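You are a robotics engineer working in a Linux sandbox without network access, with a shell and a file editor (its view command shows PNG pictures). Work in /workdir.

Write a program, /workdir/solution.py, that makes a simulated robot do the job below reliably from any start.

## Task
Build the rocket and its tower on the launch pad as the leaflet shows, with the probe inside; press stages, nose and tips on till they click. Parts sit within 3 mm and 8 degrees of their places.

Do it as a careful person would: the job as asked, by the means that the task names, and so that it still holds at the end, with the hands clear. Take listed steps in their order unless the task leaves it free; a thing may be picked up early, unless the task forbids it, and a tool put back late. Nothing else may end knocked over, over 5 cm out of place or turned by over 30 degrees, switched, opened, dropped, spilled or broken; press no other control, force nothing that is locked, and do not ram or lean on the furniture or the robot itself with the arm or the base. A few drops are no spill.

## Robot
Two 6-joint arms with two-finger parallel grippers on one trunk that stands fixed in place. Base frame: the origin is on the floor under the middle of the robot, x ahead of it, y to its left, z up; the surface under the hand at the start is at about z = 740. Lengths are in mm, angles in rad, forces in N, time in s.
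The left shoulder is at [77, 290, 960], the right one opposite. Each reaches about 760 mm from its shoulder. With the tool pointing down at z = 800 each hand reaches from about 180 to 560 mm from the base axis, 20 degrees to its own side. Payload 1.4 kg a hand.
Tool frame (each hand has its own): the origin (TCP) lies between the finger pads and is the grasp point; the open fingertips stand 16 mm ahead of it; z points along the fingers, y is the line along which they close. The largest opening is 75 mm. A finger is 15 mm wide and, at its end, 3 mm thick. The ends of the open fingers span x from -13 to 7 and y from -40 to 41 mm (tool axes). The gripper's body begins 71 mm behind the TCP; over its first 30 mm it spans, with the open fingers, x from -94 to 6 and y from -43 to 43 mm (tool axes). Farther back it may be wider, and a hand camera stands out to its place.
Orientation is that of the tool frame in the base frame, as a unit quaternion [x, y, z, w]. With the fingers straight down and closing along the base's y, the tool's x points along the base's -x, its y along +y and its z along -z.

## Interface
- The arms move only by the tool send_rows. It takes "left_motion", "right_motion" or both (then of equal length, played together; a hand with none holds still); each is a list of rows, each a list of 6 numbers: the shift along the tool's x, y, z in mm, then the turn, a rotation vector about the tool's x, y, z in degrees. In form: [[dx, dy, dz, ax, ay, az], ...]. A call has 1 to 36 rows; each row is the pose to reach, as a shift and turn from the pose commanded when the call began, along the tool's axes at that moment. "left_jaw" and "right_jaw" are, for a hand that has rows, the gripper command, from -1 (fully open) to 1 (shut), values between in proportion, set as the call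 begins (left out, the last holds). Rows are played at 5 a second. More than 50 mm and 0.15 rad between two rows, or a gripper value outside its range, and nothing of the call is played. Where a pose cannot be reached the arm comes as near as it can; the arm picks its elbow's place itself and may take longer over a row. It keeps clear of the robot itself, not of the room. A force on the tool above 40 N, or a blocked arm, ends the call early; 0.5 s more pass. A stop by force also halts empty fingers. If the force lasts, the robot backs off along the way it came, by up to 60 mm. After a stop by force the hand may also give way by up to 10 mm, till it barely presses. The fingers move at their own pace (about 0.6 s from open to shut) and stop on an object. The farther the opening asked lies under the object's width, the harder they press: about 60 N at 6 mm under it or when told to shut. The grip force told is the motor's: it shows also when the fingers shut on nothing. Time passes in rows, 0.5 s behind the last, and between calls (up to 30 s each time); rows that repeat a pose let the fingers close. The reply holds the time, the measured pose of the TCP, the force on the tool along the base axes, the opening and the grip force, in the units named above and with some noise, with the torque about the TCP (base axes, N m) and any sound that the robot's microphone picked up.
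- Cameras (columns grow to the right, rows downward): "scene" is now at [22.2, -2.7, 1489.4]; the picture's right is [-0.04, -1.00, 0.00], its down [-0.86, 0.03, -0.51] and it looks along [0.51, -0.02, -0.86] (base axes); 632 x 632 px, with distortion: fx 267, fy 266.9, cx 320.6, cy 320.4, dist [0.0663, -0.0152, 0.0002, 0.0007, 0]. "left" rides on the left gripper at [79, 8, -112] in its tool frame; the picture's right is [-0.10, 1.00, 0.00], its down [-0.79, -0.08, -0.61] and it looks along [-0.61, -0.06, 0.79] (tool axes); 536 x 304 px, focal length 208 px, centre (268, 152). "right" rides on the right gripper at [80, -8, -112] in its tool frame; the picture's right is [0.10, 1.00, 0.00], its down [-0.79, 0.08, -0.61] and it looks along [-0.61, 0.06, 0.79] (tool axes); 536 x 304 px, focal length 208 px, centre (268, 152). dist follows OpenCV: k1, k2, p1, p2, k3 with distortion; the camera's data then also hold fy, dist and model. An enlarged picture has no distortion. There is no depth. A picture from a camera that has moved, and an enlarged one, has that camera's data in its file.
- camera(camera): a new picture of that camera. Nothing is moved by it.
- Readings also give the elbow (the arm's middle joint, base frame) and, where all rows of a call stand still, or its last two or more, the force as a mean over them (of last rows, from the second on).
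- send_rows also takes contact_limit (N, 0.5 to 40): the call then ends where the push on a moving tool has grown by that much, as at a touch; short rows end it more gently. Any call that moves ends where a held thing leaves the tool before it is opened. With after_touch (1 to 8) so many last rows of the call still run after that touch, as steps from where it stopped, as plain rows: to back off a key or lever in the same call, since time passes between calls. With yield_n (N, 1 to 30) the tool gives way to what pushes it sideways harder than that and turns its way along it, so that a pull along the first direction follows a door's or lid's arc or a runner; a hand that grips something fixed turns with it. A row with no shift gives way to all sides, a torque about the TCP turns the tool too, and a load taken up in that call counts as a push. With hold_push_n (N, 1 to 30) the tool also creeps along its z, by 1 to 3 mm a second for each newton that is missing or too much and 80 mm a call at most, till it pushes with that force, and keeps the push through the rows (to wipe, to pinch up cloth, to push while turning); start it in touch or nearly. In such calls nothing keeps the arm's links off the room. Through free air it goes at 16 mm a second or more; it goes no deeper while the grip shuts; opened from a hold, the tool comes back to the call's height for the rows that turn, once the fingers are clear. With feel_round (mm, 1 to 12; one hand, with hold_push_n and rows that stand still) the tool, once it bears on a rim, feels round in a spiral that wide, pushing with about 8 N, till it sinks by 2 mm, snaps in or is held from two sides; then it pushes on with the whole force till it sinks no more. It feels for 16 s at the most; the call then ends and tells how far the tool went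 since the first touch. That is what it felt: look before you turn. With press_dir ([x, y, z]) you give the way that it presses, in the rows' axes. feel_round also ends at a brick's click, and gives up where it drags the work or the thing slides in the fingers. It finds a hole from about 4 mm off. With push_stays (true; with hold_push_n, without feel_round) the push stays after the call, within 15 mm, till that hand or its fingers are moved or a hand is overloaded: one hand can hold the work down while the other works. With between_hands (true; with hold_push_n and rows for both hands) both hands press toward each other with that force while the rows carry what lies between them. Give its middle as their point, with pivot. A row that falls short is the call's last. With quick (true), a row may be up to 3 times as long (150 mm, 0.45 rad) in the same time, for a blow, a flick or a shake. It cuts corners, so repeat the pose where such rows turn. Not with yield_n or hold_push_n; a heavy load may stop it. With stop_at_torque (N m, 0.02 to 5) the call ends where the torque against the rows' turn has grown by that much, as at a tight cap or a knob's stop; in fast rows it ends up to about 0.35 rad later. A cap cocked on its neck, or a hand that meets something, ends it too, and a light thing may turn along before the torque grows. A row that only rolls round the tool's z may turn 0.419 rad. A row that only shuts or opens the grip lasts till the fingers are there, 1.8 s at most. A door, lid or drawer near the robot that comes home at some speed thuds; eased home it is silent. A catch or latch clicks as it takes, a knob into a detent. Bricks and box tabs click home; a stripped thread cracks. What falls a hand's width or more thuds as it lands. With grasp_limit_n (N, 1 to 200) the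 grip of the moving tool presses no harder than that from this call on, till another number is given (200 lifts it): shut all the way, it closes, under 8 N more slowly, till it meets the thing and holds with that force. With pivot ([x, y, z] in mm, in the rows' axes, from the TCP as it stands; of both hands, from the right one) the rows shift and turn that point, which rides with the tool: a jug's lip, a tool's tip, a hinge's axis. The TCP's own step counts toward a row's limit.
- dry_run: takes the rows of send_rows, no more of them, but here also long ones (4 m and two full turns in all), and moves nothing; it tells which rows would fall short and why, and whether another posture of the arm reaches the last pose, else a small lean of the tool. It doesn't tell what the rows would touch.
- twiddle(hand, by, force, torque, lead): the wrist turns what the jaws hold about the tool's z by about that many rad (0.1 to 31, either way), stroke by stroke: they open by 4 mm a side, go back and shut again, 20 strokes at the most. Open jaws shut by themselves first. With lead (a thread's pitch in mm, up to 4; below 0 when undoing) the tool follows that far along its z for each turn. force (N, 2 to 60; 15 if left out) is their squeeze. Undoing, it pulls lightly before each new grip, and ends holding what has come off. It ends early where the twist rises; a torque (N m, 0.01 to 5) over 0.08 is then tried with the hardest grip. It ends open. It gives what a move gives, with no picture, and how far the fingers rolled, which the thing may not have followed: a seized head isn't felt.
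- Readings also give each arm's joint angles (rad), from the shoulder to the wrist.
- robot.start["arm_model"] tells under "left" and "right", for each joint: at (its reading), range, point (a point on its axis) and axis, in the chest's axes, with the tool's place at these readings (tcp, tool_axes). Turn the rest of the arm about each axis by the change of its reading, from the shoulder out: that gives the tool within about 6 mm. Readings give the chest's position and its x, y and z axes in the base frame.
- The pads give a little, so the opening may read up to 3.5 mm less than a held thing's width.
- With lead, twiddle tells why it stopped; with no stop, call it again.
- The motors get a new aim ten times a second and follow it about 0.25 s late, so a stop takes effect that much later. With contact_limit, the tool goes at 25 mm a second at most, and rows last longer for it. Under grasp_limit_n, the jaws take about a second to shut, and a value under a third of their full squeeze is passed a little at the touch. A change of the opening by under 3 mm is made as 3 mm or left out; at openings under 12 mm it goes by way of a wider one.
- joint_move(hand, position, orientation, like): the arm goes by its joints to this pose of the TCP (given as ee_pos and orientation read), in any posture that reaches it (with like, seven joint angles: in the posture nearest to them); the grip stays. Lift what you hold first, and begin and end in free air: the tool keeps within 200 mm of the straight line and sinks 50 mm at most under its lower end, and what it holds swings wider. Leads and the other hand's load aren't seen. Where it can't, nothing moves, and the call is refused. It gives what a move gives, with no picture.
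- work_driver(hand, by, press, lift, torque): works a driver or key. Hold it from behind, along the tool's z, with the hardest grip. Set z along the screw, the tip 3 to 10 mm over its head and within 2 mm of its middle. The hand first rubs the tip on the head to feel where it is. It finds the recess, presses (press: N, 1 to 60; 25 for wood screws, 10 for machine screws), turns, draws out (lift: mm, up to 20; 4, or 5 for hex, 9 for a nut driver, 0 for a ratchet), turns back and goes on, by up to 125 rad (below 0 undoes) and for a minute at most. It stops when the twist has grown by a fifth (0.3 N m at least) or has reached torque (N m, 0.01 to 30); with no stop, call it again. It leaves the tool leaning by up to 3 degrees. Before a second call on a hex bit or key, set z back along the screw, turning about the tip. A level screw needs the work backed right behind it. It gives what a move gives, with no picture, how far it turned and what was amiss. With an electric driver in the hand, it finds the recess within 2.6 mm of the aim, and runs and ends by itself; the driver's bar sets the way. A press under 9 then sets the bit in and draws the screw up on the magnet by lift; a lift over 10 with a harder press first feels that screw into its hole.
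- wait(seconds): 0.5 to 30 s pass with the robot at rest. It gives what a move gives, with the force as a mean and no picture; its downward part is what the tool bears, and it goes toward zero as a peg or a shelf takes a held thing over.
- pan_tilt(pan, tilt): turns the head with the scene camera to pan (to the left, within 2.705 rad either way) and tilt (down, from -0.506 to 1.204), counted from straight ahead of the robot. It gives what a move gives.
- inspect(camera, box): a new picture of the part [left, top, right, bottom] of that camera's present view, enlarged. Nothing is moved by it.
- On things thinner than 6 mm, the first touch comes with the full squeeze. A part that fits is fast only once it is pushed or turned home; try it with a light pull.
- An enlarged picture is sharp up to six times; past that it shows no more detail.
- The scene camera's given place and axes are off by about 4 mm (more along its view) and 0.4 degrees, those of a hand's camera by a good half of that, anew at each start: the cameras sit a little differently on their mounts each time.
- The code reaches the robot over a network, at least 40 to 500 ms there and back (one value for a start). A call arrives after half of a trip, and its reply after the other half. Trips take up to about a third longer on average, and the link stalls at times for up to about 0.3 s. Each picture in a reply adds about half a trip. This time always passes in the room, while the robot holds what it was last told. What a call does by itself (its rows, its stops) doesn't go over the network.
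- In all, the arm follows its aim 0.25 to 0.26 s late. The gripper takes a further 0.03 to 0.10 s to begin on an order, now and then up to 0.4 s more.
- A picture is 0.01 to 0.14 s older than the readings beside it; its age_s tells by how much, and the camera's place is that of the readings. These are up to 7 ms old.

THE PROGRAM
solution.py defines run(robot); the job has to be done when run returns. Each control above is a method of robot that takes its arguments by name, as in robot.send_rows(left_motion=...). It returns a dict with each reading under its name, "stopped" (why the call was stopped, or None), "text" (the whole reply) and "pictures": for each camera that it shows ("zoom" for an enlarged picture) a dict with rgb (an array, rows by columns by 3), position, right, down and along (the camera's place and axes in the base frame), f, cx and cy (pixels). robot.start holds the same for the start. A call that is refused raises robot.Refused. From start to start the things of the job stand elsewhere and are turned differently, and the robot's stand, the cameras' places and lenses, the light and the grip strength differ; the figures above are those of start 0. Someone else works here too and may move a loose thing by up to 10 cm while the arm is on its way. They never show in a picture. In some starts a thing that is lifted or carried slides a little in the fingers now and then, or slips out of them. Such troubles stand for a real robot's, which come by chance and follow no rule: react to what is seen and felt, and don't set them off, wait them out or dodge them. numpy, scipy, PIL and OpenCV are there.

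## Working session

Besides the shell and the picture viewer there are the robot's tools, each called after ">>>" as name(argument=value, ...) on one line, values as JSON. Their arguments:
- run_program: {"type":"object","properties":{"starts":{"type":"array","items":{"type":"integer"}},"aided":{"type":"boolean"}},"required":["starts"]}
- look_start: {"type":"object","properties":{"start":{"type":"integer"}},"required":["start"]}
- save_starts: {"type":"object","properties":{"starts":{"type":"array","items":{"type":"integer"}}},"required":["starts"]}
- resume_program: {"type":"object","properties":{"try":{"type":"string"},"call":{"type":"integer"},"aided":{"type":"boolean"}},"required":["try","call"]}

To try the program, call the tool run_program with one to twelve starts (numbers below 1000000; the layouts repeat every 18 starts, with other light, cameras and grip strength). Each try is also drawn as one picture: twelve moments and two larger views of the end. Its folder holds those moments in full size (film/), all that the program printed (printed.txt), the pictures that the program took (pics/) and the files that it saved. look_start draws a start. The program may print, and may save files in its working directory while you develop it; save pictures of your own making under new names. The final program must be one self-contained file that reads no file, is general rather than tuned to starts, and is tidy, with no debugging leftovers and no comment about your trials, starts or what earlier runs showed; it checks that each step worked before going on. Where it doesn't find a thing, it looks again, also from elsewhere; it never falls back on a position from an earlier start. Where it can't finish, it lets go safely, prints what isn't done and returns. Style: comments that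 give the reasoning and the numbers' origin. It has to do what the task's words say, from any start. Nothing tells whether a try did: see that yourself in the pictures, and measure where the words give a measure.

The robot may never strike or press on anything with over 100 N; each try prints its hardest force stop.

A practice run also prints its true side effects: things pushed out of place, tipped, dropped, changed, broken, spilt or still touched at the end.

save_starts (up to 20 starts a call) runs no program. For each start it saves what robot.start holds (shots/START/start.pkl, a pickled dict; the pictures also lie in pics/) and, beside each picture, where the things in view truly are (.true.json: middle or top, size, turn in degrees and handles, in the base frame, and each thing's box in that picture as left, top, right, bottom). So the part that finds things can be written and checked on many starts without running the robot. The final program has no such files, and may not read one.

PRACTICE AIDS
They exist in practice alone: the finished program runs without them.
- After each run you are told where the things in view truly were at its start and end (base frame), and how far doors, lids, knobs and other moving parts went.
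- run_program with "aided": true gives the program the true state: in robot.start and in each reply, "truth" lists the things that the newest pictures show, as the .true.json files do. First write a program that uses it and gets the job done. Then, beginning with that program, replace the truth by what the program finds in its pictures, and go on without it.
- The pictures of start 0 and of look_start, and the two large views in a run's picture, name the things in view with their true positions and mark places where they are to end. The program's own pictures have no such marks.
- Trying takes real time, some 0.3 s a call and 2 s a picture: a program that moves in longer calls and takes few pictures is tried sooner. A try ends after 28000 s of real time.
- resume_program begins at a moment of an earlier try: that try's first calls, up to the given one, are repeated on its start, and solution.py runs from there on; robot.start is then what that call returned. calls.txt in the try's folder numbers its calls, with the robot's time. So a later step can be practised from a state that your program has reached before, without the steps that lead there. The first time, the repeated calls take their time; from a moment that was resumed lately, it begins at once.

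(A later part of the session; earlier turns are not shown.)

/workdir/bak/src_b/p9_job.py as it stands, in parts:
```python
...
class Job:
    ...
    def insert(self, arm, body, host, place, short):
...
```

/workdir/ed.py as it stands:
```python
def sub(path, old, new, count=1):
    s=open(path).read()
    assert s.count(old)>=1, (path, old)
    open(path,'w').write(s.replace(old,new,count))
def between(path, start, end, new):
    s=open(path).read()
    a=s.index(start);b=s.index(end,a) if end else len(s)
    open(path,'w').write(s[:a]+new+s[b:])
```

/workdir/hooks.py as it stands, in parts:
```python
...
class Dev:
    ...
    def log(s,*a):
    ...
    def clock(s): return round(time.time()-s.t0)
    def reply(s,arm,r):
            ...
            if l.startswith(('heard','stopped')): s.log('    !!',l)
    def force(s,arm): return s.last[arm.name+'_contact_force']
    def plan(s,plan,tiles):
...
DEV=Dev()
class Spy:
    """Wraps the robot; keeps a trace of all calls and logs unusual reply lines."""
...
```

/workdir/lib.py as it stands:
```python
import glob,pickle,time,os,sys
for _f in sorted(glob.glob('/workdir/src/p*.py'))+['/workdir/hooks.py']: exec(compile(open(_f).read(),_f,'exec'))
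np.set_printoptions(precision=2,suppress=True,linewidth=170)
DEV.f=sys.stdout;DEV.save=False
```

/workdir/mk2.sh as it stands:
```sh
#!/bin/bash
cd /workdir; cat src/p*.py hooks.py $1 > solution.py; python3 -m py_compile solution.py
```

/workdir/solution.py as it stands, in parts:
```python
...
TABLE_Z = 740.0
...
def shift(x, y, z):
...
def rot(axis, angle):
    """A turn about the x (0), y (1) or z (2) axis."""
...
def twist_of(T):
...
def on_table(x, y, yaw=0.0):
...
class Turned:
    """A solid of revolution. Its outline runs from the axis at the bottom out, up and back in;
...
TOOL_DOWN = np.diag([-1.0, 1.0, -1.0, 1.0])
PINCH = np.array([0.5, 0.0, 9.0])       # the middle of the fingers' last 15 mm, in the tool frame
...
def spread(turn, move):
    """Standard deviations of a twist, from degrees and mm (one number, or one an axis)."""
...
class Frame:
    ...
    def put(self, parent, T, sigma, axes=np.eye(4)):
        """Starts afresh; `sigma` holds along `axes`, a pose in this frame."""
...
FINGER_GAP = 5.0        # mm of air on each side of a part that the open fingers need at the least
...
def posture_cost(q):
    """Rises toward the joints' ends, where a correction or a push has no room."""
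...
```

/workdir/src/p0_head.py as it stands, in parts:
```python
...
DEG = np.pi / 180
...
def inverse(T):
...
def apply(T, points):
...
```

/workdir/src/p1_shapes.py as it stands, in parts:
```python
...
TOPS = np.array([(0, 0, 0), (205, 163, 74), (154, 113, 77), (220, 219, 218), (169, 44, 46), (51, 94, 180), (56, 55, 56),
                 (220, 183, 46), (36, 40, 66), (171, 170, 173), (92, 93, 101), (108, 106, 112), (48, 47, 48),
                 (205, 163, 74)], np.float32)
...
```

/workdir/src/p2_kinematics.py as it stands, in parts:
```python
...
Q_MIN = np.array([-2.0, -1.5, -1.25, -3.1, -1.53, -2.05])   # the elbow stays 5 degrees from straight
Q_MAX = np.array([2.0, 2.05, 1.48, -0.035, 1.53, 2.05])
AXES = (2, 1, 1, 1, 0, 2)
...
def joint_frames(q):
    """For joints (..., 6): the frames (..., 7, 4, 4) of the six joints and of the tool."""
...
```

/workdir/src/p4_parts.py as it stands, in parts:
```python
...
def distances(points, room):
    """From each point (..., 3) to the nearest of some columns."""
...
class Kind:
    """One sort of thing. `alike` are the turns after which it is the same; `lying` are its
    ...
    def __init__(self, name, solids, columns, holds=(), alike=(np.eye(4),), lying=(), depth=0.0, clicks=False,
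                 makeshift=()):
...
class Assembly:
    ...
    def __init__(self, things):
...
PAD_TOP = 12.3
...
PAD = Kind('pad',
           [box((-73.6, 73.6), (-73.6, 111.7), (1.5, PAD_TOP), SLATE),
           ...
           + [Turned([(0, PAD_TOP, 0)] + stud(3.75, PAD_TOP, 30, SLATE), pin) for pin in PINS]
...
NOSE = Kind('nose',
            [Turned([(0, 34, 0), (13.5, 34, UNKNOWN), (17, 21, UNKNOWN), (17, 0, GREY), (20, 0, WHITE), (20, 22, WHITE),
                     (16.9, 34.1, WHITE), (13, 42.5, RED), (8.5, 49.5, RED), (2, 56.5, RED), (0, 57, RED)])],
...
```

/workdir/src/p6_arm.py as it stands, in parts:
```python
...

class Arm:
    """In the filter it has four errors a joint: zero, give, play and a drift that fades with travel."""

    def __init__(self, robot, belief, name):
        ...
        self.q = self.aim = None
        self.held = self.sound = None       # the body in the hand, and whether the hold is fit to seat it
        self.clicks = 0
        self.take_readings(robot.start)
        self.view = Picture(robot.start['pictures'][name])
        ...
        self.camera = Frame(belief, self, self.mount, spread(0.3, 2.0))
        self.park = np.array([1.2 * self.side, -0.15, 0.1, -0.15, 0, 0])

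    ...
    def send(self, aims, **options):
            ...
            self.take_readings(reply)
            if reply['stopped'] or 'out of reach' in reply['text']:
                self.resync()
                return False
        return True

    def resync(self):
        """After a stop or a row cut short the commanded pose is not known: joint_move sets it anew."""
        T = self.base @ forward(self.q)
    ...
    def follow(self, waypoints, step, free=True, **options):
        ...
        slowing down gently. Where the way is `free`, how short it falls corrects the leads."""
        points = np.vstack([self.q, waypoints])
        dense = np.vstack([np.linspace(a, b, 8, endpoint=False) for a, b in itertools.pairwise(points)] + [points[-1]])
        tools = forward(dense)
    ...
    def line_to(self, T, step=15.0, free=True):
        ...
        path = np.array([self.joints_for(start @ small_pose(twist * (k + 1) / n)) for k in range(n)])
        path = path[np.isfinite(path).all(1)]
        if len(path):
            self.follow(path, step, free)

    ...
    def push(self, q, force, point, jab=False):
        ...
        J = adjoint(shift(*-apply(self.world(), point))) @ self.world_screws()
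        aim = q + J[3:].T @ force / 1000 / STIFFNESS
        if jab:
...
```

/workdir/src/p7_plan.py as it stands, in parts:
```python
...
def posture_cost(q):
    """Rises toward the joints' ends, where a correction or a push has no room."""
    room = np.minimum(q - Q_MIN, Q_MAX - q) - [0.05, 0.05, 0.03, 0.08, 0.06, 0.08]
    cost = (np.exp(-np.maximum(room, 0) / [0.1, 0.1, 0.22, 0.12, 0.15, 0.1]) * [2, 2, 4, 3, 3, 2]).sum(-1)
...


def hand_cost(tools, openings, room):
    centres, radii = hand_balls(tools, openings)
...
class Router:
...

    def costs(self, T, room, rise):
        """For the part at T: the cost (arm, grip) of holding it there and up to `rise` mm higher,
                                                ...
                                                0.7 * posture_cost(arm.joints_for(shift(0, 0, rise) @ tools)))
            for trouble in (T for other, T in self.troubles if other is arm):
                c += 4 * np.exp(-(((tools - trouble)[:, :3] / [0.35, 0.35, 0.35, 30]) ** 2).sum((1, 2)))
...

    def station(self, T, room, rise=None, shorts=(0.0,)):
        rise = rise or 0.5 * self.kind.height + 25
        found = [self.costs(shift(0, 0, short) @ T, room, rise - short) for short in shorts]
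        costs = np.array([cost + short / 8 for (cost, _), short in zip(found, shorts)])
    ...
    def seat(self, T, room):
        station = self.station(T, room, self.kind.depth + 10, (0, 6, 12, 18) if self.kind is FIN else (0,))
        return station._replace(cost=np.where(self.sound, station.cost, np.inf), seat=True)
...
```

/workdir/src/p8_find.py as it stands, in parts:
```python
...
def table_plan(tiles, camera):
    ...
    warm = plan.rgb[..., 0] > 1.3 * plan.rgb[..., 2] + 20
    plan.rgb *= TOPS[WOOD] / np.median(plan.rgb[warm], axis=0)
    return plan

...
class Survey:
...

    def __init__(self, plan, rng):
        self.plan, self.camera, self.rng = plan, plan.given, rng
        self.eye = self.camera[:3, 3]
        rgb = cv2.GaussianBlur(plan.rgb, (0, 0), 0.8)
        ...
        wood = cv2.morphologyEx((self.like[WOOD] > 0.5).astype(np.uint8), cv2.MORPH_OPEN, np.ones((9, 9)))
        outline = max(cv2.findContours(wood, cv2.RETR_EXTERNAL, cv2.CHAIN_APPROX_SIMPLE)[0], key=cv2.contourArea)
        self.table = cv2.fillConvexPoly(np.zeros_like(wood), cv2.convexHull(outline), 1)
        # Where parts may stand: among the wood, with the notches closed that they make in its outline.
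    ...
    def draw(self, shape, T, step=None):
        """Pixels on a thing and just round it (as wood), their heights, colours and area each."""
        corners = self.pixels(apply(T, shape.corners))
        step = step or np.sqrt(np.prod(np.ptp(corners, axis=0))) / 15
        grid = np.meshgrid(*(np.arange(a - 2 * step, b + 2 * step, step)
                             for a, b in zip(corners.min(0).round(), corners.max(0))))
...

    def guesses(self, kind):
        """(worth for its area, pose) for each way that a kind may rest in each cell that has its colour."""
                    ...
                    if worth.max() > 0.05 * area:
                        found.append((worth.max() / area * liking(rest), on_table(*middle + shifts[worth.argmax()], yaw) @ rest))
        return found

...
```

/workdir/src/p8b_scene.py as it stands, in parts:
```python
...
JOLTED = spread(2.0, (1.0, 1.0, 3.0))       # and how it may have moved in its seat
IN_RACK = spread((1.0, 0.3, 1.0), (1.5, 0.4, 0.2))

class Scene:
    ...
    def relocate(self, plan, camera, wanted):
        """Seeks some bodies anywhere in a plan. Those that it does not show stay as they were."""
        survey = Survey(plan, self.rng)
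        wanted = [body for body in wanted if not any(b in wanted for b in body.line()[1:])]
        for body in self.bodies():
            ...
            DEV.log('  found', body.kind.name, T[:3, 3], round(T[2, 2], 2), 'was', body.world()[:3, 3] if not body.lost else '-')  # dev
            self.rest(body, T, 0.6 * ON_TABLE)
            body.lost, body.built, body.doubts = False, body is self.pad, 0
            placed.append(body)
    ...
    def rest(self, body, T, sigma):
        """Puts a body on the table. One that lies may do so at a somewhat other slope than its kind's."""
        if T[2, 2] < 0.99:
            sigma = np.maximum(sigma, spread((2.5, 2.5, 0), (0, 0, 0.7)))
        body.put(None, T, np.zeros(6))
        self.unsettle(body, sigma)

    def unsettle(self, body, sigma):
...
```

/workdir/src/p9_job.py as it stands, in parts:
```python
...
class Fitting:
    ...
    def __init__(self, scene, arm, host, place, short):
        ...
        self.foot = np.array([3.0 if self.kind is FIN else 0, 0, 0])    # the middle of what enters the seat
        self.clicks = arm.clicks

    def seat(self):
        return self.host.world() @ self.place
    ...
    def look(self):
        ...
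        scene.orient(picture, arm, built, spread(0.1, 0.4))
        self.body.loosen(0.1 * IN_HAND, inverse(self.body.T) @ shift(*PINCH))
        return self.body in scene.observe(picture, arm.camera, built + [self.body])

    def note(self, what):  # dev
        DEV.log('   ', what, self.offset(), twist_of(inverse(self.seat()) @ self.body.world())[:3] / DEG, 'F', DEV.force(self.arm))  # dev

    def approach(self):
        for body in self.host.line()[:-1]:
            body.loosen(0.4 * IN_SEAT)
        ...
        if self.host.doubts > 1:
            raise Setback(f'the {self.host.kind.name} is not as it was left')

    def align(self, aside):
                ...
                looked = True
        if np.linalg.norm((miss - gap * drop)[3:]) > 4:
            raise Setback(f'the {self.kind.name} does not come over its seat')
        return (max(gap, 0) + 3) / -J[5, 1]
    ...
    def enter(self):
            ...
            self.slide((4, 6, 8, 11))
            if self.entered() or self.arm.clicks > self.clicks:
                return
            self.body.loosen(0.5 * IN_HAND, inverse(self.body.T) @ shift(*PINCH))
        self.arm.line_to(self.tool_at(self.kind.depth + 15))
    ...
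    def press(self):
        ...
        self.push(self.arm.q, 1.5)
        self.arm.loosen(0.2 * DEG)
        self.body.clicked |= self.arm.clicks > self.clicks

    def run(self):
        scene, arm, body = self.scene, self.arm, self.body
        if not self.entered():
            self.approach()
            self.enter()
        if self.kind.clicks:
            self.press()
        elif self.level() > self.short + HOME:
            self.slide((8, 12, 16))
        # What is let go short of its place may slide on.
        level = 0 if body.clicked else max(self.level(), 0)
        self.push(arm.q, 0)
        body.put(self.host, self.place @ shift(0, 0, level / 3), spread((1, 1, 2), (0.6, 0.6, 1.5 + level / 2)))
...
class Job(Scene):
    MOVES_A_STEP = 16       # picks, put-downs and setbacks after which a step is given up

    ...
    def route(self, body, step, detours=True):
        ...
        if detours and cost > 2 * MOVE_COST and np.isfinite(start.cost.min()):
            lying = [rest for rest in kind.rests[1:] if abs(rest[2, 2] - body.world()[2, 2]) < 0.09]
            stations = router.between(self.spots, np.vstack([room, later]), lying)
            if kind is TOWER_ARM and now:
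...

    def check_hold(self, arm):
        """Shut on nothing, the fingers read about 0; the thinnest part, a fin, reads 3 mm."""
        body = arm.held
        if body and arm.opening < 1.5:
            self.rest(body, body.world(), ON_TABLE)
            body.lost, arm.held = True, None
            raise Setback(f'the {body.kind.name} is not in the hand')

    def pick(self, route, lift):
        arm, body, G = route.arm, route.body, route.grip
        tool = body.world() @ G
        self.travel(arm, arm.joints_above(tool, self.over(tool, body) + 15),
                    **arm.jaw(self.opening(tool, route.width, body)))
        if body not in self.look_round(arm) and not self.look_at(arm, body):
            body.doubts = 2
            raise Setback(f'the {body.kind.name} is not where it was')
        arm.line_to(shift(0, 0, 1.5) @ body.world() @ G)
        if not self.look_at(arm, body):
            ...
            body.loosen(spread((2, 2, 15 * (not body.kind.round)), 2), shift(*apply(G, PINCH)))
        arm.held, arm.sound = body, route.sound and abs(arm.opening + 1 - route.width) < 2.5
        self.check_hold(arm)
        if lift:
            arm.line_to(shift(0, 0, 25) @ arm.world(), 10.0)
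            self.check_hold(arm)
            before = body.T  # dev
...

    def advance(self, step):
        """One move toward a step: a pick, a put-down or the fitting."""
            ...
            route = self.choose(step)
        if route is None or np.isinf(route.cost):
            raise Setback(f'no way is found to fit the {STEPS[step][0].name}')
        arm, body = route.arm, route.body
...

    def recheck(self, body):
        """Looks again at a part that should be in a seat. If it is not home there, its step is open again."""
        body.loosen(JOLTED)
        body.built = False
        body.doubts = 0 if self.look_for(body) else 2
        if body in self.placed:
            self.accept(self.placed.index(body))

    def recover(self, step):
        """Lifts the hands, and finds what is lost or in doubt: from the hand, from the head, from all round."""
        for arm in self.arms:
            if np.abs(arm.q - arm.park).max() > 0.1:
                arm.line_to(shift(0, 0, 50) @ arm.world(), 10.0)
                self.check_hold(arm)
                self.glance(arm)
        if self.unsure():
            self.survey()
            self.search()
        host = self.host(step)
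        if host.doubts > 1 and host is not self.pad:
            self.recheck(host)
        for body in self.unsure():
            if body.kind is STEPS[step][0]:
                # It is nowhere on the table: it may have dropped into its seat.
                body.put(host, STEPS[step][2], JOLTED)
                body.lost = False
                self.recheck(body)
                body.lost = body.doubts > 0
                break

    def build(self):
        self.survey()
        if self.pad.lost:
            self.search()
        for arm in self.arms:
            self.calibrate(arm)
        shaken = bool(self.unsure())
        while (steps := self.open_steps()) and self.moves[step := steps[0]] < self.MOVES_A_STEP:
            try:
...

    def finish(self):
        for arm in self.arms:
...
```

View /workdir/tmp/pv.png

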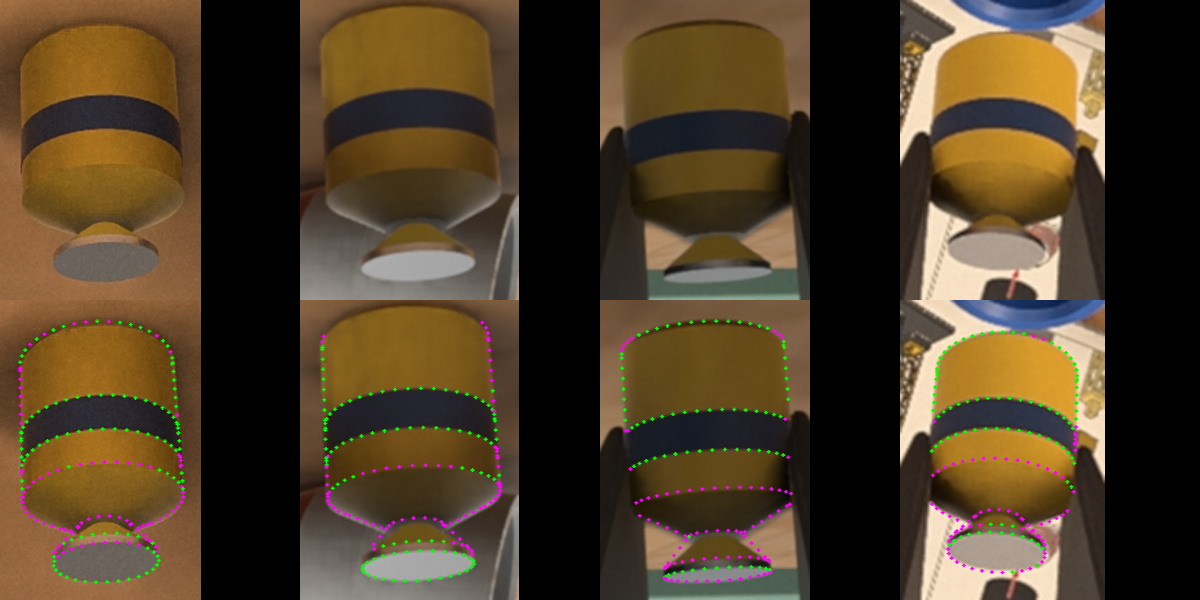

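```bash
cd /workdir && grep -v "found\|  pic \|travel\|stops so far\|hover" runs/024_start5/log.txt | sed 's/  */ /g' | cut -c1-170 | head -70; sed -n 1,5p runs/024_start5/calls.txt; tail -3 runs/024_start5/calls.txt
```

```text
== step 0 pick tail right cost 1.22 lean 45 at [ 681. -114. 785.] seat short 0 t 92 call 26
 gripped 47.4 after 1 [ 0.37 0.03 -0.06 1.75 -0.47 -0.22]
 lifted False [ 0. 0. -0. 0. -0. 0.] 47.4
== step 0 deliver tail right cost 9.46 lean 45 at [345. 93. 785.] table short 0.0 t 103 call 34
 put down [ 0.06 -0.35 0.25 0.68 1.49 0.29] [0.2, 0.0, 0.8]
== step 0 pick tail right cost 0.09 lean 30 at [347. 98. 786.] seat short 0 t 118 call 43
 gripped 47.1 after 2 [-0.75 0.16 -0.04 -0.03 0.04 -0.34]
 lifted True [ 0.1 0.31 -0.24 0.26 0.22 0.05] 47.1
== step 0 deliver tail right cost 0.09 lean 31 at [ 560. -123. 799.] seat short 0 t 127 call 52
 !! stopped in row 15 (right hand): the held thing left the tool; the commanded pose is now the measured one
!! SETBACK the right arm was stopped on its way
== step 0 deliver tail right cost 4.1 lean 31 at [ 560. -123. 799.] seat short 0 t 133 call 56
 !! stopped in row 4 (right hand): the force on the tool passed its limit at 40 N (the readings are from after the stop); the commanded pose is now the measured one
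!! SETBACK the right arm was stopped on its way
== step 0 deliver tail right cost 8.1 lean 31 at [ 560. -123. 799.] seat short 0 t 138 call 60
!! SETBACK the tail does not show in the hand
== step 0 deliver tail right cost 9.32 lean 31 at [ 427. -617. 786.] table short 0.0 t 144 call 65
!! SETBACK the right arm did not get where it was sent
== step 0 deliver tail right cost 9.34 lean 31 at [346. 97. 786.] table short 0.0 t 154 call 72
 !! stopped in row 5 (right hand): the held thing left the tool; the commanded pose is now the measured one
!! SETBACK the right arm was stopped on its way
!! SETBACK the tail is not in the hand
== step 0 pick tail right cost 11.19 lean 22 at [ 569. -500. 772.] table short 0.0 t 178 call 88
 gripped 46.9 after 1 [-0.6 0.3 0.04 0.11 -0.34 -0.52]
 lifted True [-0.01 -0.11 -0.1 -0.37 0.18 -0.27] 46.9
== step 0 deliver tail right cost 10.76 lean 22 at [ 349. -561. 773.] table short 0.0 t 191 call 96
 !! stopped in row 5 (right hand): the held thing left the tool; the commanded pose is now the measured one
!! SETBACK the right arm was stopped on its way
!! SETBACK the tail is not in the hand
== step 0 pick tail right cost 12.15 lean 22 at [ 546. -464. 772.] table short 0.0 t 216 call 112
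 gripped 47.1 after 1 [-0.54 0.56 -0.14 -0.29 -0.86 -0.97]
 lifted True [ 0.02 -0.13 -0.04 -0.16 0.25 -0.25] 47.1
== step 0 deliver tail right cost 11.73 lean 23 at [ 350. -560. 773.] table short 0.0 t 229 call 120
 put down [ 0.09 0.32 0.17 -0.22 0.27 0.47] [-0.4, -0.7, 2.8]
== step 0 pick tail right cost 5.86 lean -30 at [ 357. -555. 772.] seat short 0 t 244 call 129
 gripped 47.1 after 1 [-0.35 0.27 -0. -0.83 -0.56 -0.48]
 lifted True [ 0.14 -0. -0.16 -0.19 0.19 -0.07] 47.1
== step 0 deliver tail right cost 1.85 lean 60 at [ 559. -127. 796.] seat short 0 t 254 call 137
 landed [-1.03 0.35 11.53] [0.4 0.06 0.41] F [-0.3, -0.9, -0.7]
 slide 4 [-1. 1.38 6.74] [ 0.26 -0.11 0.52] F [1.6, 0.7, 2.3]
 slide 4 [-0.81 0.87 0.9 ] [ 0.09 -0.09 0.41] F [0.7, 0.5, 2.2]
 slide 4 [ 0.03 -1.07 -0.57] [ 0.06 -0.14 0.21] F [1.1, -0.3, 2.3]
 slid [ 0.66 0.75 -0.06] [ 0.06 -0.34 0.27] F [0.2, -0.4, 2.0]
 left [-0.15 -0.11 0.07] [ 0.08 -0.05 -1. ] F [-0.5, -0.4, -0.9]
end 289
1 4.4 s send_rows
2 8.0 s send_rows
3 9.2 s pan_tilt
4 9.3 s camera
5 9.4 s inspect
154 260.0 s send_rows
155 260.0 s inspect
156 267.1 s send_rows
```

```bash
cd /workdir && grep -n "out of reach" -B6 -A8 runs/024_start3/log.txt | grep -v "  pic " | sed 's/  */ /g' | cut -c1-200 | head -24; export OMP_NUM_THREADS=1; python3 - <<'E'
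from lib import *
from tr import *
np.set_printoptions(precision=2,suppress=True,linewidth=170)
T=trace('024_start3')
for n,name,k,r,e in T:
    if 'out of reach' in r['text']: n0=n;break
for n,name,k,r,e in T[n0-2:n0+5]:
    print(n,name,r.get('stopped'),[l for l in r['text'].split('\n') if 'reach' in l][:1])
    if e: print(e[0],'q',e[1]/DEG,'aim',e[2]/DEG,'last',e[3][-1]/DEG,'-> got',joints(r,e[0])/DEG)
    if n==n0: print(e[3][14:]/DEG)
E
```

```text
794- press 28 [ -4.74 -1.98 -13.42] [-0.57 1.55 0.95] F [-1.4, -1.0, 26.4]
797- left [ 0.58 0.41 -0.56] [-0.07 -0. 0.09] F [-2.4, -0.7, -1.1]
798-== step 15 pick upper tank left cost 2.98 lean 53 at [620. 186. 761.] seat short 0 t 1268 call 574
799- travel 61 [ 43 59 66 80 102 127 153 174 174 174 174 174 174 174 174 174 174 174 174 174 174 174 174 174 174 174 174 174 174 174 138]
800: ## 575 send_rows right hand out of reach, approached as far as the arm can: row 20 (row 20: joint 4 at its end (1 is at the shoulder); short by 12.0 mm and 0.035 rad)
801-!! SETBACK the right arm was stopped on its way
802-!! SETBACK the right arm did not get where it was sent
803-!! SETBACK the right arm did not get where it was sent
805-== step 15 pick upper tank left cost 4.89 lean 53 at [623. 187. 761.] seat short 0 t 1275 call 581
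806- travel 17 [174 174 174 174 174 174 174 174 138]
807- travel 71 [158 174 174 174 174 174 174 174 174 174 174 174 174 174 174 174 174 174 174 174 174 174 174 174 174 174 174 174 174 171 129 96 69 39 30 27]
574 inspect None []
575 send_rows None ['right hand out of reach, approached as far as the arm can: row 20 (row 20: joint 4 at its end (1 is at the shoulder); short by 12.0 mm and 0.035 rad)']
right q [ 26.41  33.46 -12.25 -52.54   3.22   4.61] aim [ 26.26  33.23 -12.63 -52.67   3.21   4.57] last [-69.    -8.59   5.73  -8.59   0.     0.  ] -> got [-66.92  -0.4  -21.02  -2.91  -0.93   0.11]
[[-45.08   6.85 -23.06 -11.27  -0.19   0.52]
 [-51.62   4.62 -23.18  -8.4   -0.41   0.21]
 [-58.44   2.3  -23.3   -5.42  -0.65  -0.12]
 [-61.97   1.09 -22.49  -3.88  -0.76  -0.29]
 [-65.5   -0.11 -21.69  -2.33  -0.88  -0.46]
 [-69.09  -2.76 -17.59  -2.01  -1.01  -0.64]
 [-69.09  -5.24 -10.01  -3.21  -1.01  -0.64]
 [-69.09  -7.08  -3.78  -3.94  -1.01  -0.64]
 [-69.09  -8.43   1.31  -5.97  -1.01  -0.64]
 [-69.09  -9.25   4.75  -8.6   -1.01  -0.64]
 [-69.09  -9.6    6.24  -9.73  -1.01  -0.64]
 [-69.09  -9.6    6.24  -9.73  -1.01  -0.64]
 [-69.    -8.59   5.73  -8.59   0.     0.  ]]
576 joint_move None []
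577 send_rows None []
right q [-66.9   -0.37 -20.92  -2.95  -0.89   0.18] aim [-66.93  -0.39 -21.02  -2.91  -0.94   0.1 ] last [-66.39  10.71 -49.07  -2.01  -0.96  -0.03] -> got [-66.41  10.43 -48.58  -3.03  -1.39  -0.29]
578 joint_move None []
579 send_rows None []
right q [-66.5   10.43 -48.37  -3.    -1.39  -0.27] aim [-66.43  10.41 -48.59  -3.03  -1.43  -0.27] last [-66.23  17.94 -65.12  -2.01  -1.42  -0.32] -> got [-66.41  18.79 -66.68  -2.51  -1.5   -0.11]
580 joint_move None []
```

```bash
cd /workdir && cp -r src bak/src_e && python3 - <<'E'
from ed import *
# limits
sub('src/p2_kinematics.py',"Q_MAX = np.array([2.0, 2.05, 1.48, -0.035, 1.53, 2.05])","Q_MAX = np.array([2.0, 2.05, 1.48, -0.075, 1.53, 2.05])")
sub('src/p7_plan.py',"[0.05, 0.05, 0.03, 0.08, 0.06, 0.08]","[0.05, 0.05, 0.03, 0.05, 0.06, 0.08]")
sub('src/p6_arm.py',"self.park = np.array([1.2 * self.side, -0.15, 0.1, -0.15, 0, 0])","self.park = np.array([1.2 * self.side, -0.15, 0.15, -0.25, 0, 0])")
sub('src/p6_arm.py',"        points = np.vstack([self.q, waypoints])\n","        points = np.vstack([self.q, np.clip(waypoints, Q_MIN, Q_MAX)])\n")
sub('src/p6_arm.py',"        path = path[np.isfinite(path).all(1)]\n","        path = path[((path > Q_MIN - 0.03) & (path < Q_MAX + 0.03)).all(1)]\n")
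sub('src/p6_arm.py',"aim = q + J[3:].T @ force / 1000 / STIFFNESS","aim = q + J[3:].T @ force / 1000 * (1 / STIFFNESS + GIVE)")
# slips
sub('src/p6_arm.py','''class Arm:
    """In the filter''','''class Mishap(Setback):
    """A setback that says nothing against the way that was chosen."""


class Arm:
    """In the filter''')
sub('src/p6_arm.py',"""            if reply['stopped'] or 'out of reach' in reply['text']:
                self.resync()
                return False
""","""            if reply['stopped'] or 'out of reach' in reply['text']:
                self.resync()
                if self.held and 'left the tool' in str(reply['stopped']):
                    self.slipped = True
                    raise Mishap(f'the {self.held.kind.name} has slipped out')
                return False
""")
sub('src/p6_arm.py',"""        self.clicks = 0
""","""        self.slipped = False
        self.clicks = 0
""")
# press strain
sub('src/p7_plan.py','''def hand_cost(''','''def strain(q, points):
    """The robot ends a call when a joint lags by about 10 degrees. This passes 1 where a push of
    28 N (a usual click) straight down at `points`, in the arm's frame, would bring one that far."""
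    frames = joint_frames(q)
    axes = np.stack([frames[:, k, :3, axis] for k, axis in enumerate(AXES)], 1)
    torques = np.cross(axes, points - frames[:, :6, :3, 3])[..., 2] * 28 / 1000
    return ((torques / STIFFNESS / (10 * DEG)) ** 4).sum(1)


def hand_cost(''')
sub('src/p7_plan.py','''    def costs(self, T, room, rise):''','''    def costs(self, T, room, rise, pressed):''')
sub('src/p7_plan.py','''            for trouble in (T for''','''                if pressed:
                    c += np.minimum(strain(q, apply(inverse(arm.base), T[:3, 3])), 8)
            for trouble in (T for''')
sub('src/p7_plan.py','''    def station(self, T, room, rise=None, shorts=(0.0,)):''','''    def station(self, T, room, rise=None, shorts=(0.0,), pressed=False):''')
sub('src/p7_plan.py','''room, rise - short) for''','''room, rise - short, pressed) for''')
sub('src/p7_plan.py','''(0, 6, 12, 18) if self.kind is FIN else (0,))''','''(0, 6, 12, 18) if self.kind is FIN else (0,), self.kind.clicks)''')
# survey robustness
sub('src/p8_find.py','''        corners = self.pixels(apply(T, shape.corners))
        step = step or np.sqrt(np.prod(np.ptp(corners, axis=0))) / 15
''','''        corners = np.clip(self.pixels(apply(T, shape.corners)), -100, self.plan.size + 100)
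        step = step or max(np.sqrt(np.prod(np.ptp(corners, axis=0))) / 15, 1)
''')
sub('src/p8_find.py','''    plan.rgb *= TOPS[WOOD] / np.median(plan.rgb[warm], axis=0)
''','''    if warm.sum() < 2000:
        raise Setback('the table does not show')
    plan.rgb *= TOPS[WOOD] / np.median(plan.rgb[warm], axis=0)
''')
sub('src/p8_find.py','''        outline = max(cv2.findContours(wood, cv2.RETR_EXTERNAL, cv2.CHAIN_APPROX_SIMPLE)[0], key=cv2.contourArea)
''','''        if not wood.any():
            raise Setback('the table does not show')
        outline = max(cv2.findContours(wood, cv2.RETR_EXTERNAL, cv2.CHAIN_APPROX_SIMPLE)[0], key=cv2.contourArea)
''')
E
grep -n "left the tool" runs/024_start5/log.txt | head -2; python3 - <<'E'
import sys;sys.path.insert(0,'/workdir')
from tr import *
T=trace('024_start5')
for n,name,k,r,e in T:
    if r.get('stopped'): print(n,repr(r['stopped']),r['right_gripper_width'],r['right_ee_pos'],[l for l in r['text'].split('\n') if l.startswith('heard')], [ (t['name'],[round(v) for v in t['centre']],t['tilt']) for t in T[n+1][3].get('truth',[]) if 'tail' in t['name']], T[n][3]['right_gripper_width'])
E
```

```text
75:    !! stopped in row 15 (right hand): the held thing left the tool; the commanded pose is now the measured one
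100:    !! stopped in row 5 (right hand): the held thing left the tool; the commanded pose is now the measured one
53 'stopped in row 15 (right hand): the held thing left the tool; the commanded pose is now the measured one' 23.0 [557.1, -122.8, 832.0] [] [('rocket tail', [558, -120, 833], 1)] 23.0
57 'stopped in row 4 (right hand): the force on the tool passed its limit at 40 N (the readings are from after the stop); the commanded pose is now the measured one' 23.0 [555.4, -122.0, 844.4] [] [('rocket tail', [556, -121, 845], 1)] 23.0
73 'stopped in row 5 (right hand): the held thing left the tool; the commanded pose is now the measured one' 0.0 [513.6, -503.1, 865.1] [] [('rocket tail', [566, -498, 764], 90)] 0.0
97 'stopped in row 5 (right hand): the held thing left the tool; the commanded pose is now the measured one' 0.0 [540.1, -509.7, 845.3] [] [('rocket tail', [543, -462, 764], 90)] 0.0
```

```bash
cd /workdir && sed -n 70,104p runs/024_start5/log.txt | sed 's/  */ /g' | cut -c1-150 | grep -v "travel\|stops so far"; python3 - <<'E'
import sys;sys.path.insert(0,'/workdir')
from tr import *
T=trace('024_start5')
for n,name,k,r,e in T[48:76]:
    print(n,name,r.get('right_gripper_width'),r.get('right_finger_force'),r.get('right_ee_pos'),[([round(v) for v in t['centre']],t['tilt']) for t in r.get('truth',[]) if 'tail' in t['name']])
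E
```

```text
 pic 15 taill:487/0.79/0.6
 pic err tail [ 4.81 -1.28 0.06] tilt 0.83 1
 lifted True [ 0.1 0.31 -0.24 0.26 0.22 0.05] 47.1
== step 0 deliver tail right cost 0.09 lean 31 at [ 560. -123. 799.] seat short 0 t 127 call 52
 !! stopped in row 15 (right hand): the held thing left the tool; the commanded pose is now the measured one
!! SETBACK the right arm was stopped on its way
 pic 16 padd:214/0.86/0.6 boosr:109/0.98/0.3 lowek:106/0.82/0.5 collr:78/0.99/0.2 uppek:117/0.98/0.7 probe:18/0.90/0.1 tower:77/0.86/0.1 taill:179/0.3
== step 0 deliver tail right cost 4.1 lean 31 at [ 560. -123. 799.] seat short 0 t 133 call 56
 !! stopped in row 4 (right hand): the force on the tool passed its limit at 40 N (the readings are from after the stop); the commanded pose is now th
!! SETBACK the right arm was stopped on its way
 pic 17 padd:206/0.91/1.2 boosr:107/0.98/0.3 lowek:105/0.89/0.5 collr:82/0.99/0.2 uppek:135/0.98/0.2 probe:33/0.97/0.2 tower:92/0.81/0.1 taill:179/0.3
== step 0 deliver tail right cost 8.1 lean 31 at [ 560. -123. 799.] seat short 0 t 138 call 60
 pic orient 764 0.89 [ 0.05 -0. -0.03 -0.02 0.06 -0.33]
 pic 18 padd:345/0.77/0.9 boosr:105/0.96/0.1 lowek:114/0.90/0.1 collr:81/0.99/0.1 uppek:74/0.98/0.1 tower:45/0.93/0.1 taill:180/0.30/0.2
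 pic orient 297 0.79 [ 0.01 0.01 -0.02 0.04 0.1 -0.15]
 pic 19 padd:297/0.79/0.7 taill:323/0.29/0.3
!! SETBACK the tail does not show in the hand
 pic 20 padd:209/0.77/0.2 boosr:109/0.99/0.1 lowek:106/0.90/0.2 collr:78/0.99/0.1 uppek:109/0.98/0.3 probe:15/0.93/0.3 tower:78/0.91/0.1 taill:181/0.3
== step 0 deliver tail right cost 9.32 lean 31 at [ 427. -617. 786.] table short 0.0 t 144 call 65
 pic orient 0 0 [0. 0. 0. 0. 0. 0.]
 pic 21 taill:181/0.33/0.3
 pic 22 taill:304/0.27/0.4
!! SETBACK the right arm did not get where it was sent
 pic 23 taill:181/0.33/0.1
== step 0 deliver tail right cost 9.34 lean 31 at [346. 97. 786.] table short 0.0 t 154 call 72
 !! stopped in row 5 (right hand): the held thing left the tool; the commanded pose is now the measured one
!! SETBACK the right arm was stopped on its way
!! SETBACK the tail is not in the hand
 pic 24 boosr:59/0.98/0.9
49 send_rows 74.3 0.1 [339.9, 99.4, 786.5] [([345, 102, 774], 0)]
50 send_rows 47.1 51.9 [339.9, 99.3, 786.4] [([344, 103, 774], 0)]
51 send_rows 47.1 52.2 [340.9, 96.1, 809.8] [([343, 101, 797], 1)]
52 inspect None None None [([343, 101, 797], 1)]
53 send_rows 23.0 52.2 [557.1, -122.8, 832.0] [([560, -119, 787], 0)]
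54 joint_move 23.0 52.1 [557.3, -122.4, 832.5] [([560, -119, 787], 0)]
55 send_rows 23.0 51.9 [555.9, -123.7, 878.6] [([558, -120, 833], 1)]
56 camera None None None [([558, -120, 833], 1)]
57 send_rows 23.0 52.1 [555.4, -122.0, 844.4] [([559, -120, 799], 1)]
58 joint_move 23.0 52.0 [555.6, -122.3, 844.4] [([559, -120, 799], 1)]
59 send_rows 23.0 51.8 [553.3, -122.4, 891.2] [([556, -121, 845], 1)]
60 camera None None None [([555, -121, 845], 1)]
61 send_rows 23.0 52.3 [556.5, -120.8, 831.9] [([560, -119, 787], 0)]
62 camera None None None [([560, -119, 787], 0)]
63 inspect None None None [([560, -119, 787], 0)]
64 send_rows 23.0 51.8 [556.3, -123.2, 879.7] [([559, -120, 835], 0)]
65 camera None None None [([559, -120, 835], 0)]
66 send_rows 23.0 51.7 [428.6, -618.3, 819.5] [([428, -620, 774], 1)]
67 camera None None None [([428, -620, 774], 1)]
68 inspect None None None [([428, -620, 774], 1)]
69 send_rows 23.0 52.3 [441.0, -627.1, 818.9] [([442, -632, 775], 4)]
70 joint_move 23.0 52.3 [440.9, -628.1, 820.1] [([442, -632, 775], 4)]
71 send_rows 23.0 52.3 [438.5, -628.2, 869.0] [([441, -631, 824], 4)]
72 camera None None None [([441, -631, 824], 4)]
73 send_rows 0.0 39.1 [513.6, -503.1, 865.1] [([553, -518, 764], 90)]
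74 joint_move 0.0 39.3 [513.5, -503.2, 865.0] [([566, -499, 764], 90)]
75 send_rows 0.0 39.5 [515.5, -502.9, 919.8] [([566, -498, 764], 90)]
76 send_rows 0.0 38.7 [516.8, -505.2, 973.6] [([566, -498, 764], 90)]
```

```bash
cd /workdir && python3 - <<'E'
from ed import *
F='src/p9_job.py'
between(F,"    def check_hold(self, arm):","    def pick(self, route, lift):",'''    def check_hold(self, arm):
        """Shut on nothing, the fingers read about 0; the thinnest part, a fin, reads 3 mm. After
        a slip they may have caught the part's top where it landed."""
        body = arm.held
        if body and (arm.slipped or arm.opening < 1.5):
            self.lose(arm)
            raise Mishap(f'the {body.kind.name} is not in the hand')
        if body and abs(arm.opening - arm.width) > 2.5:
            arm.sound = False

    def lose(self, arm):
        body, arm.held, arm.slipped = arm.held, None, False
        self.rest(body, body.world(), ON_TABLE)
        body.lost = True
        arm.grip(arm.width + 2 * FINGER_GAP)

''')
sub(F,'''            raise Setback(f'the {body.kind.name} is not where it was')
        arm.line_to''','''            raise Mishap(f'the {body.kind.name} is not where it was')
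        if np.linalg.norm(twist_of(inverse(tool) @ body.world() @ G) / spread(8, 20)) > 1:
            return      # so far from where it was thought to be, it may need another grip
        arm.line_to''')
sub(F,'''        arm.held, arm.sound = body, route.sound and abs(arm.opening + 1 - route.width) < 2.5
''','''        arm.held, arm.sound, arm.width = body, route.sound, route.width - 1     # the pads give by 1 mm
''')
sub(F,'''    def advance(self, step):''','''    def lay_down(self, arm):
        """For a hold that is good for nothing: lowers it on a free spot till the hand sinks no more."""
        body, room = arm.held, self.room(arm.held)
        spots = self.spots[np.argsort(np.linalg.norm(self.spots - arm.world()[:3, 3], axis=1)
                                      - 5 * np.minimum(distances(self.spots, room), 130))]
        for spot in spots:
            T = on_table(*spot[:2], np.arctan2(*(spot - arm.base[:3, 3])[1::-1])) @ rot(1, -20 * DEG) @ TOOL_DOWN
            if all(np.isfinite(posture_cost(arm.joints_for(shift(0, 0, up) @ T))) for up in (20, 120)):
                self.travel(arm, arm.joints_above(T, 120))
                break
        for _ in range(25):
            height = arm.world()[2, 3]
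            arm.line_to(shift(0, 0, -8) @ arm.world(), 4.0, free=False)
            if arm.world()[2, 3] > min(height - 3, height * (height > TABLE_Z + 30)):
                break
        self.lose(arm)
        raise Mishap(f'the {body.kind.name} has been laid down unseen')

    def advance(self, step):''')
sub(F,'''        if route is None or np.isinf(route.cost):
''','''        if holder and (np.isinf(route.cost) or body.doubts > 3):
            self.lay_down(holder)
        if route is None or np.isinf(route.cost):
''')
between(F,"    def recheck(self, body):","    def build(self):",'''    def recheck(self, body):
        """Looks again at a part that should be in a seat. If it is not home there, its step is open again."""
        body.loosen(JOLTED)
        body.built = False
        body.doubts = 0 if self.look_for(body) else 2
        if body in self.placed:
            self.accept(self.placed.index(body))

    def seek_in_seat(self, step, within):
        """A part that was last seen `within` so many mm of the step's seat may have dropped into it."""
        kind, _, place = STEPS[step]
        for body in self.unsure():
            if body.kind is kind and np.linalg.norm((body.world() - self.goal(step))[:2, 3]) < within:
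                body.put(self.host(step), place @ shift(0, 0, kind.depth / 3), spread(0, (0, 0, kind.depth / 3)))
                body.lost = False
                self.recheck(body)
                body.lost = body.doubts > 0
                return

    def recover(self, step):
        """Lifts the hands, and finds what is lost or in doubt: from the hand, from the head, from all round."""
        away = [arm for arm in self.arms if np.abs(arm.q - arm.park).max() > 0.1]
        for arm in away:
            self.check_hold(arm)
            arm.line_to(shift(0, 0, np.clip(TABLE_Z + 280 - arm.world()[2, 3], 0, 50)) @ arm.world(), 10.0)
            self.check_hold(arm)
        self.seek_in_seat(step, 15)
        for arm in away:
            self.glance(arm)
        if self.unsure():
            self.survey()
            self.search()
        host = self.host(step)
        if host.doubts > 1 and host is not self.pad:
            self.recheck(host)
        self.seek_in_seat(step, np.inf)

''')
between(F,"    def build(self):","    def finish(self):",'''    def prepare(self):
        self.survey()
        if self.pad.lost:
            self.search()
        for arm in self.arms:
            self.calibrate(arm)

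    def build(self):
        shaken = bool(self.unsure())
        while (steps := self.open_steps()) and self.moves[step := steps[0]] < self.MOVES_A_STEP:
            try:
                self.attempt = None
                if shaken:
                    shaken = False
                    self.recover(step)
                elif not self.accept(step):
                    DEV.checkpoint(self)  # dev
                    self.moves[step] += 1
                    self.advance(step)
            except Setback as setback:
                DEV.log('!! SETBACK', setback)  # dev
                print('Setback:', setback)
                if self.attempt and not isinstance(setback, Mishap):
                    self.troubles.append(self.attempt)
                self.moves[step] += self.attempt is None
                shaken = True

''')
sub(F,"MOVES_A_STEP = 16 ","MOVES_A_STEP = 24 ")
sub(F,'''            lying = [rest for rest in kind.rests[1:] if abs(rest[2, 2] - body.world()[2, 2]) < 0.09]
''','''            lying = [rest for rest in kind.rests[1:] if abs(rest[2, 2] - body.world()[2, 2]) < 0.09][:2]
''')
# fitting
sub(F,'''        self.clicks = arm.clicks

''','''        self.clicks, self.hold = arm.clicks, arm.held.T

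''')
sub(F,'''        self.body.loosen(0.1 * IN_HAND, inverse(self.body.T) @ shift(*PINCH))
        return self.body in scene.observe(picture, arm.camera, built + [self.body])
''','''        self.body.loosen(0.1 * IN_HAND, inverse(self.body.T) @ shift(*PINCH))
        return self.body in scene.observe(picture, arm.camera, built + [self.body])

    def check_grip(self):
        """With the part slid in the fingers, the hand may not fit in beside the seat any more."""
        if np.linalg.norm(twist_of(shift(*-PINCH) @ self.body.T @ inverse(self.hold) @ shift(*PINCH)) / spread(5, 3)) > 1:
            raise Mishap(f'the {self.kind.name} has slid in the fingers')
''')
sub(F,'''            raise Setback(f'the {self.host.kind.name} is not as it was left')
''','''            raise Mishap(f'the {self.host.kind.name} is not as it was left')
        self.check_grip()
''')
sub(F,'''        if np.linalg.norm((miss - gap * drop)[3:]) > 4:
''','''        self.check_grip()
        if np.linalg.norm((miss - gap * drop)[3:]) > 4:
''')
sub(F,'''            if self.entered() or self.arm.clicks > self.clicks:
                return
''','''            if self.kind.clicks and aside < 0 and not self.entered():
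                self.slide((16, 22))
            if self.entered() or self.arm.clicks > self.clicks:
                return
''')
sub(F,'''        self.arm.loosen(0.2 * DEG)
        self.body.clicked |= self.arm.clicks > self.clicks

    def run(self):
        scene, arm, body = self.scene, self.arm, self.body
        if not self.entered():
            self.approach()
            self.enter()
        if self.kind.clicks:
            self.press()
        elif self.level() > self.short + HOME:
            self.slide((8, 12, 16))
''','''        self.arm.loosen(0.2 * DEG)

    def run(self):
        scene, arm, body = self.scene, self.arm, self.body
        try:
            if not self.entered():
                self.approach()
                self.enter()
            if self.kind.clicks:
                self.press()
            elif self.level() > self.short + HOME:
                self.slide((8, 12, 16))
        finally:
            body.clicked |= arm.clicks > self.clicks
''')
sub(F,'''        if lift:
            arm.line_to''','''        if lift:
            body.clicked = False
            arm.line_to''')
sub('src/p6_arm.py',"""        self.held = self.sound = None       # the body in the hand, and whether the hold is fit to seat it
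        self.slipped = False
""","""        self.held = self.width = None           # the body in the hand, and the opening that goes with it
        self.sound = self.slipped = False       # is the hold fit to seat it? has it given way?
""")
F='src/p8b_scene.py'
sub(F,'''        survey = Survey(plan, self.rng)
        wanted = [''','''        survey = Survey(plan, self.rng, None if self.pad in wanted else self.pad.world())
        wanted = [''')
sub(F,'''            self.rest(body, T, 0.6 * ON_TABLE)
''','''            # One that touches another may lean on it.
            leans = self.spots is not None and not body.kind in (PAD, RACK) and distances(
                apply(T, body.kind.shape.corners), self.room(body)).min() < 2
            self.rest(body, T, LEANING if leans else 0.6 * ON_TABLE)
''')
sub(F,'''        body.put(None, T, np.zeros(6))
        self.unsettle(body, sigma)
''','''        body.put(None, T, spread((0, 0, 20 * (body.kind is TAIL and T[2, 2] < 0.99)), 0))
        self.unsettle(body, sigma)
''')
sub(F,'''        """Puts a body on the table. One that lies may do so at a somewhat other slope than its kind's."""''',
'''        """Puts a body on the table. One that lies may do so at a somewhat other slope than its kind's,
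        and the tail may have rolled any of its slots up."""''')
sub(F,'''IN_RACK =''','''LEANING = spread(7, 4)
IN_RACK =''')
F='src/p8_find.py'
sub(F,'''    def __init__(self, plan, rng):
        self.plan, self.camera, self.rng = plan, plan.given, rng
''','''    def __init__(self, plan, rng, pad=None):
        self.plan, self.camera, self.rng, self.pad = plan, plan.given, rng, pad
''')
sub(F,'''    def guesses(self, kind):''','''    def onto_pad(self, shape, T):
        """What seems to lie on the table within the pad's outline lies on the pad, nearer to the camera."""
        ray = apply(T, shape.centre) - self.eye
        raised = shift(*ray * PAD_TOP / ray[2]) @ T
        if self.pad is not None and distances(apply(raised, shape.centre) * [1, 1, 0], PAD.room(self.pad)) == 0:
            return raised
        return T

    def guesses(self, kind):''')
sub(F,'''                        found.append((worth.max() / area * liking(rest), on_table(*middle + shifts[worth.argmax()], yaw) @ rest))
''','''                        T = on_table(*middle + shifts[worth.argmax()], yaw) @ rest
                        found.append((worth.max() / area * liking(rest), self.onto_pad(kind.shape, T)))
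''')
sub('src/p4_parts.py','''            [Turned([(0, 34, 0), (13.5, 34, UNKNOWN), (17, 21, UNKNOWN), (17, 0, GREY), (20, 0, WHITE), (20, 22, WHITE),''',
'''            [Turned([(0, 34, 0), (13.5, 34, UNKNOWN), (17, 21, UNKNOWN), (17, 1.3, UNKNOWN), (18.3, 0, UNKNOWN),
                     (20, 0, WHITE), (20, 22, WHITE),''')
# hooks
sub('hooks.py',"    def force(s,arm)","""    def checkpoint(s,job):
        os.makedirs('ck',exist_ok=True);G=globals();names={id(v):k for k,v in G.items() if isinstance(v,(type,Kind))}
        class P(pickle.Pickler):
            def persistent_id(p,o):
                if o is job.robot: return 'ROBOT'
                if isinstance(o,Picture): o.blurred={};o.rgb=o.rgb[:1,:1]
                return names.get(id(o)) if isinstance(o,Kind) or (isinstance(o,type) and o.__module__==Kind.__module__) else None
        with open('ck/%d.pkl'%s.calls,'wb') as f: P(f).dump(job)
    def restore(s,path,robot):
        G=globals()
        class U(pickle.Unpickler):
            def persistent_load(u,k): return robot if k=='ROBOT' else G[k]
        if robot is not None: robot.n=s.calls=int(os.path.basename(path)[:-4])
        return U(open(path,'rb')).load()
    def force(s,arm)""")
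E
cat > body.py <<'E'
def run(robot):
    job=Job(Spy(robot))
    try:
        job.prepare();job.build();job.finish()
    except Exception:
        DEV.log(traceback.format_exc());raise
    DEV.log('end',DEV.clock())
E
cat > resume.sh <<'E'
#!/bin/bash
# resume.sh RUN CALL : builds a solution.py that goes on from that checkpoint
cat > tmp/body_resume.py <<F
def run(robot):
    job=DEV.restore('/workdir/runs/$1/ck/$2.pkl',Spy(robot))
    try:
        job.build();job.finish()
    except Exception:
        DEV.log(traceback.format_exc());raise
    DEV.log('end',DEV.clock())
F
./mk2.sh tmp/body_resume.py
E
chmod +x resume.sh; ./mk2.sh body.py; python3 -c "import solution"; cat t28.py | head -60
```

```text
from t29 import *
for i in map(int,sys.argv[1:]):
    arms,first,C,spots=load(i)
    bodies=[[k,T,False] for k,T in first];pad=bodies[0][1];P=[];out=[];t=time.time()
    for k,h,place in STEPS:
        goal=(pad if h is None else P[h])@place;P.append(goal);R=Router(arms,k);opts=[]
        for j,b in enumerate(bodies):
            if b[0] is k and not b[2]:
                room=np.vstack([x[0].room(x[1]) for x in bodies if x is not b]+[C])
                s,e=R.station(b[1],room),R.seat(goal,room);opts.append((best_move(s,e),j,s,e,room))
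        if not opts: continue
        (c,(a,g)),j,s,e,room=min(opts,key=lambda o:o[0][0]);b=bodies[j];txt='%s %.0f'%(k.name[:4]+k.name[-1],c)
        if np.isfinite(c):
            tool=b[1]@k.alike[s.turn[a,g]]@k.grips[g];txt+='%s%.0f'%('LR'[a],np.degrees(np.arctan2(-tool[2,0],-tool[2,2])))+(' s%d'%e.short[a,g] if k is FIN else '')
        if c>MOVE_COST+6:
            sts=R.between(spots,room,[r for r in k.rests[1:] if abs(r[2,2]-b[1][2,2])<.05])
            if k is TOWER_ARM: sts+=[R.seat(goal@Q,room) for Q in QUARTERS[1:]]
            c2,_=best_detour(s,e,sts)
            s0=R.station(b[1],np.vstack([kk.room(T) for jj,(kk,T) in enumerate(first) if jj!=j]+[C]))
            txt+=' [via %.0f, early %.0f; s%.0f e%.0f]'%(c2,best_detour(s0,e,sts)[0],s.cost.min(),e.cost.min())
            if k is FIN: txt+='S%d'%e.short.ravel()[e.cost.argmin()]
        if c>9 and not (k is FIN and c2<9 and txt.endswith('S0')) or e.short[a,g]>0 and np.isfinite(c): out.append(txt)
        b[1],b[2]=goal,True
    print(i,'%.0fs'%(time.time()-t),'; '.join(out),flush=True)
```

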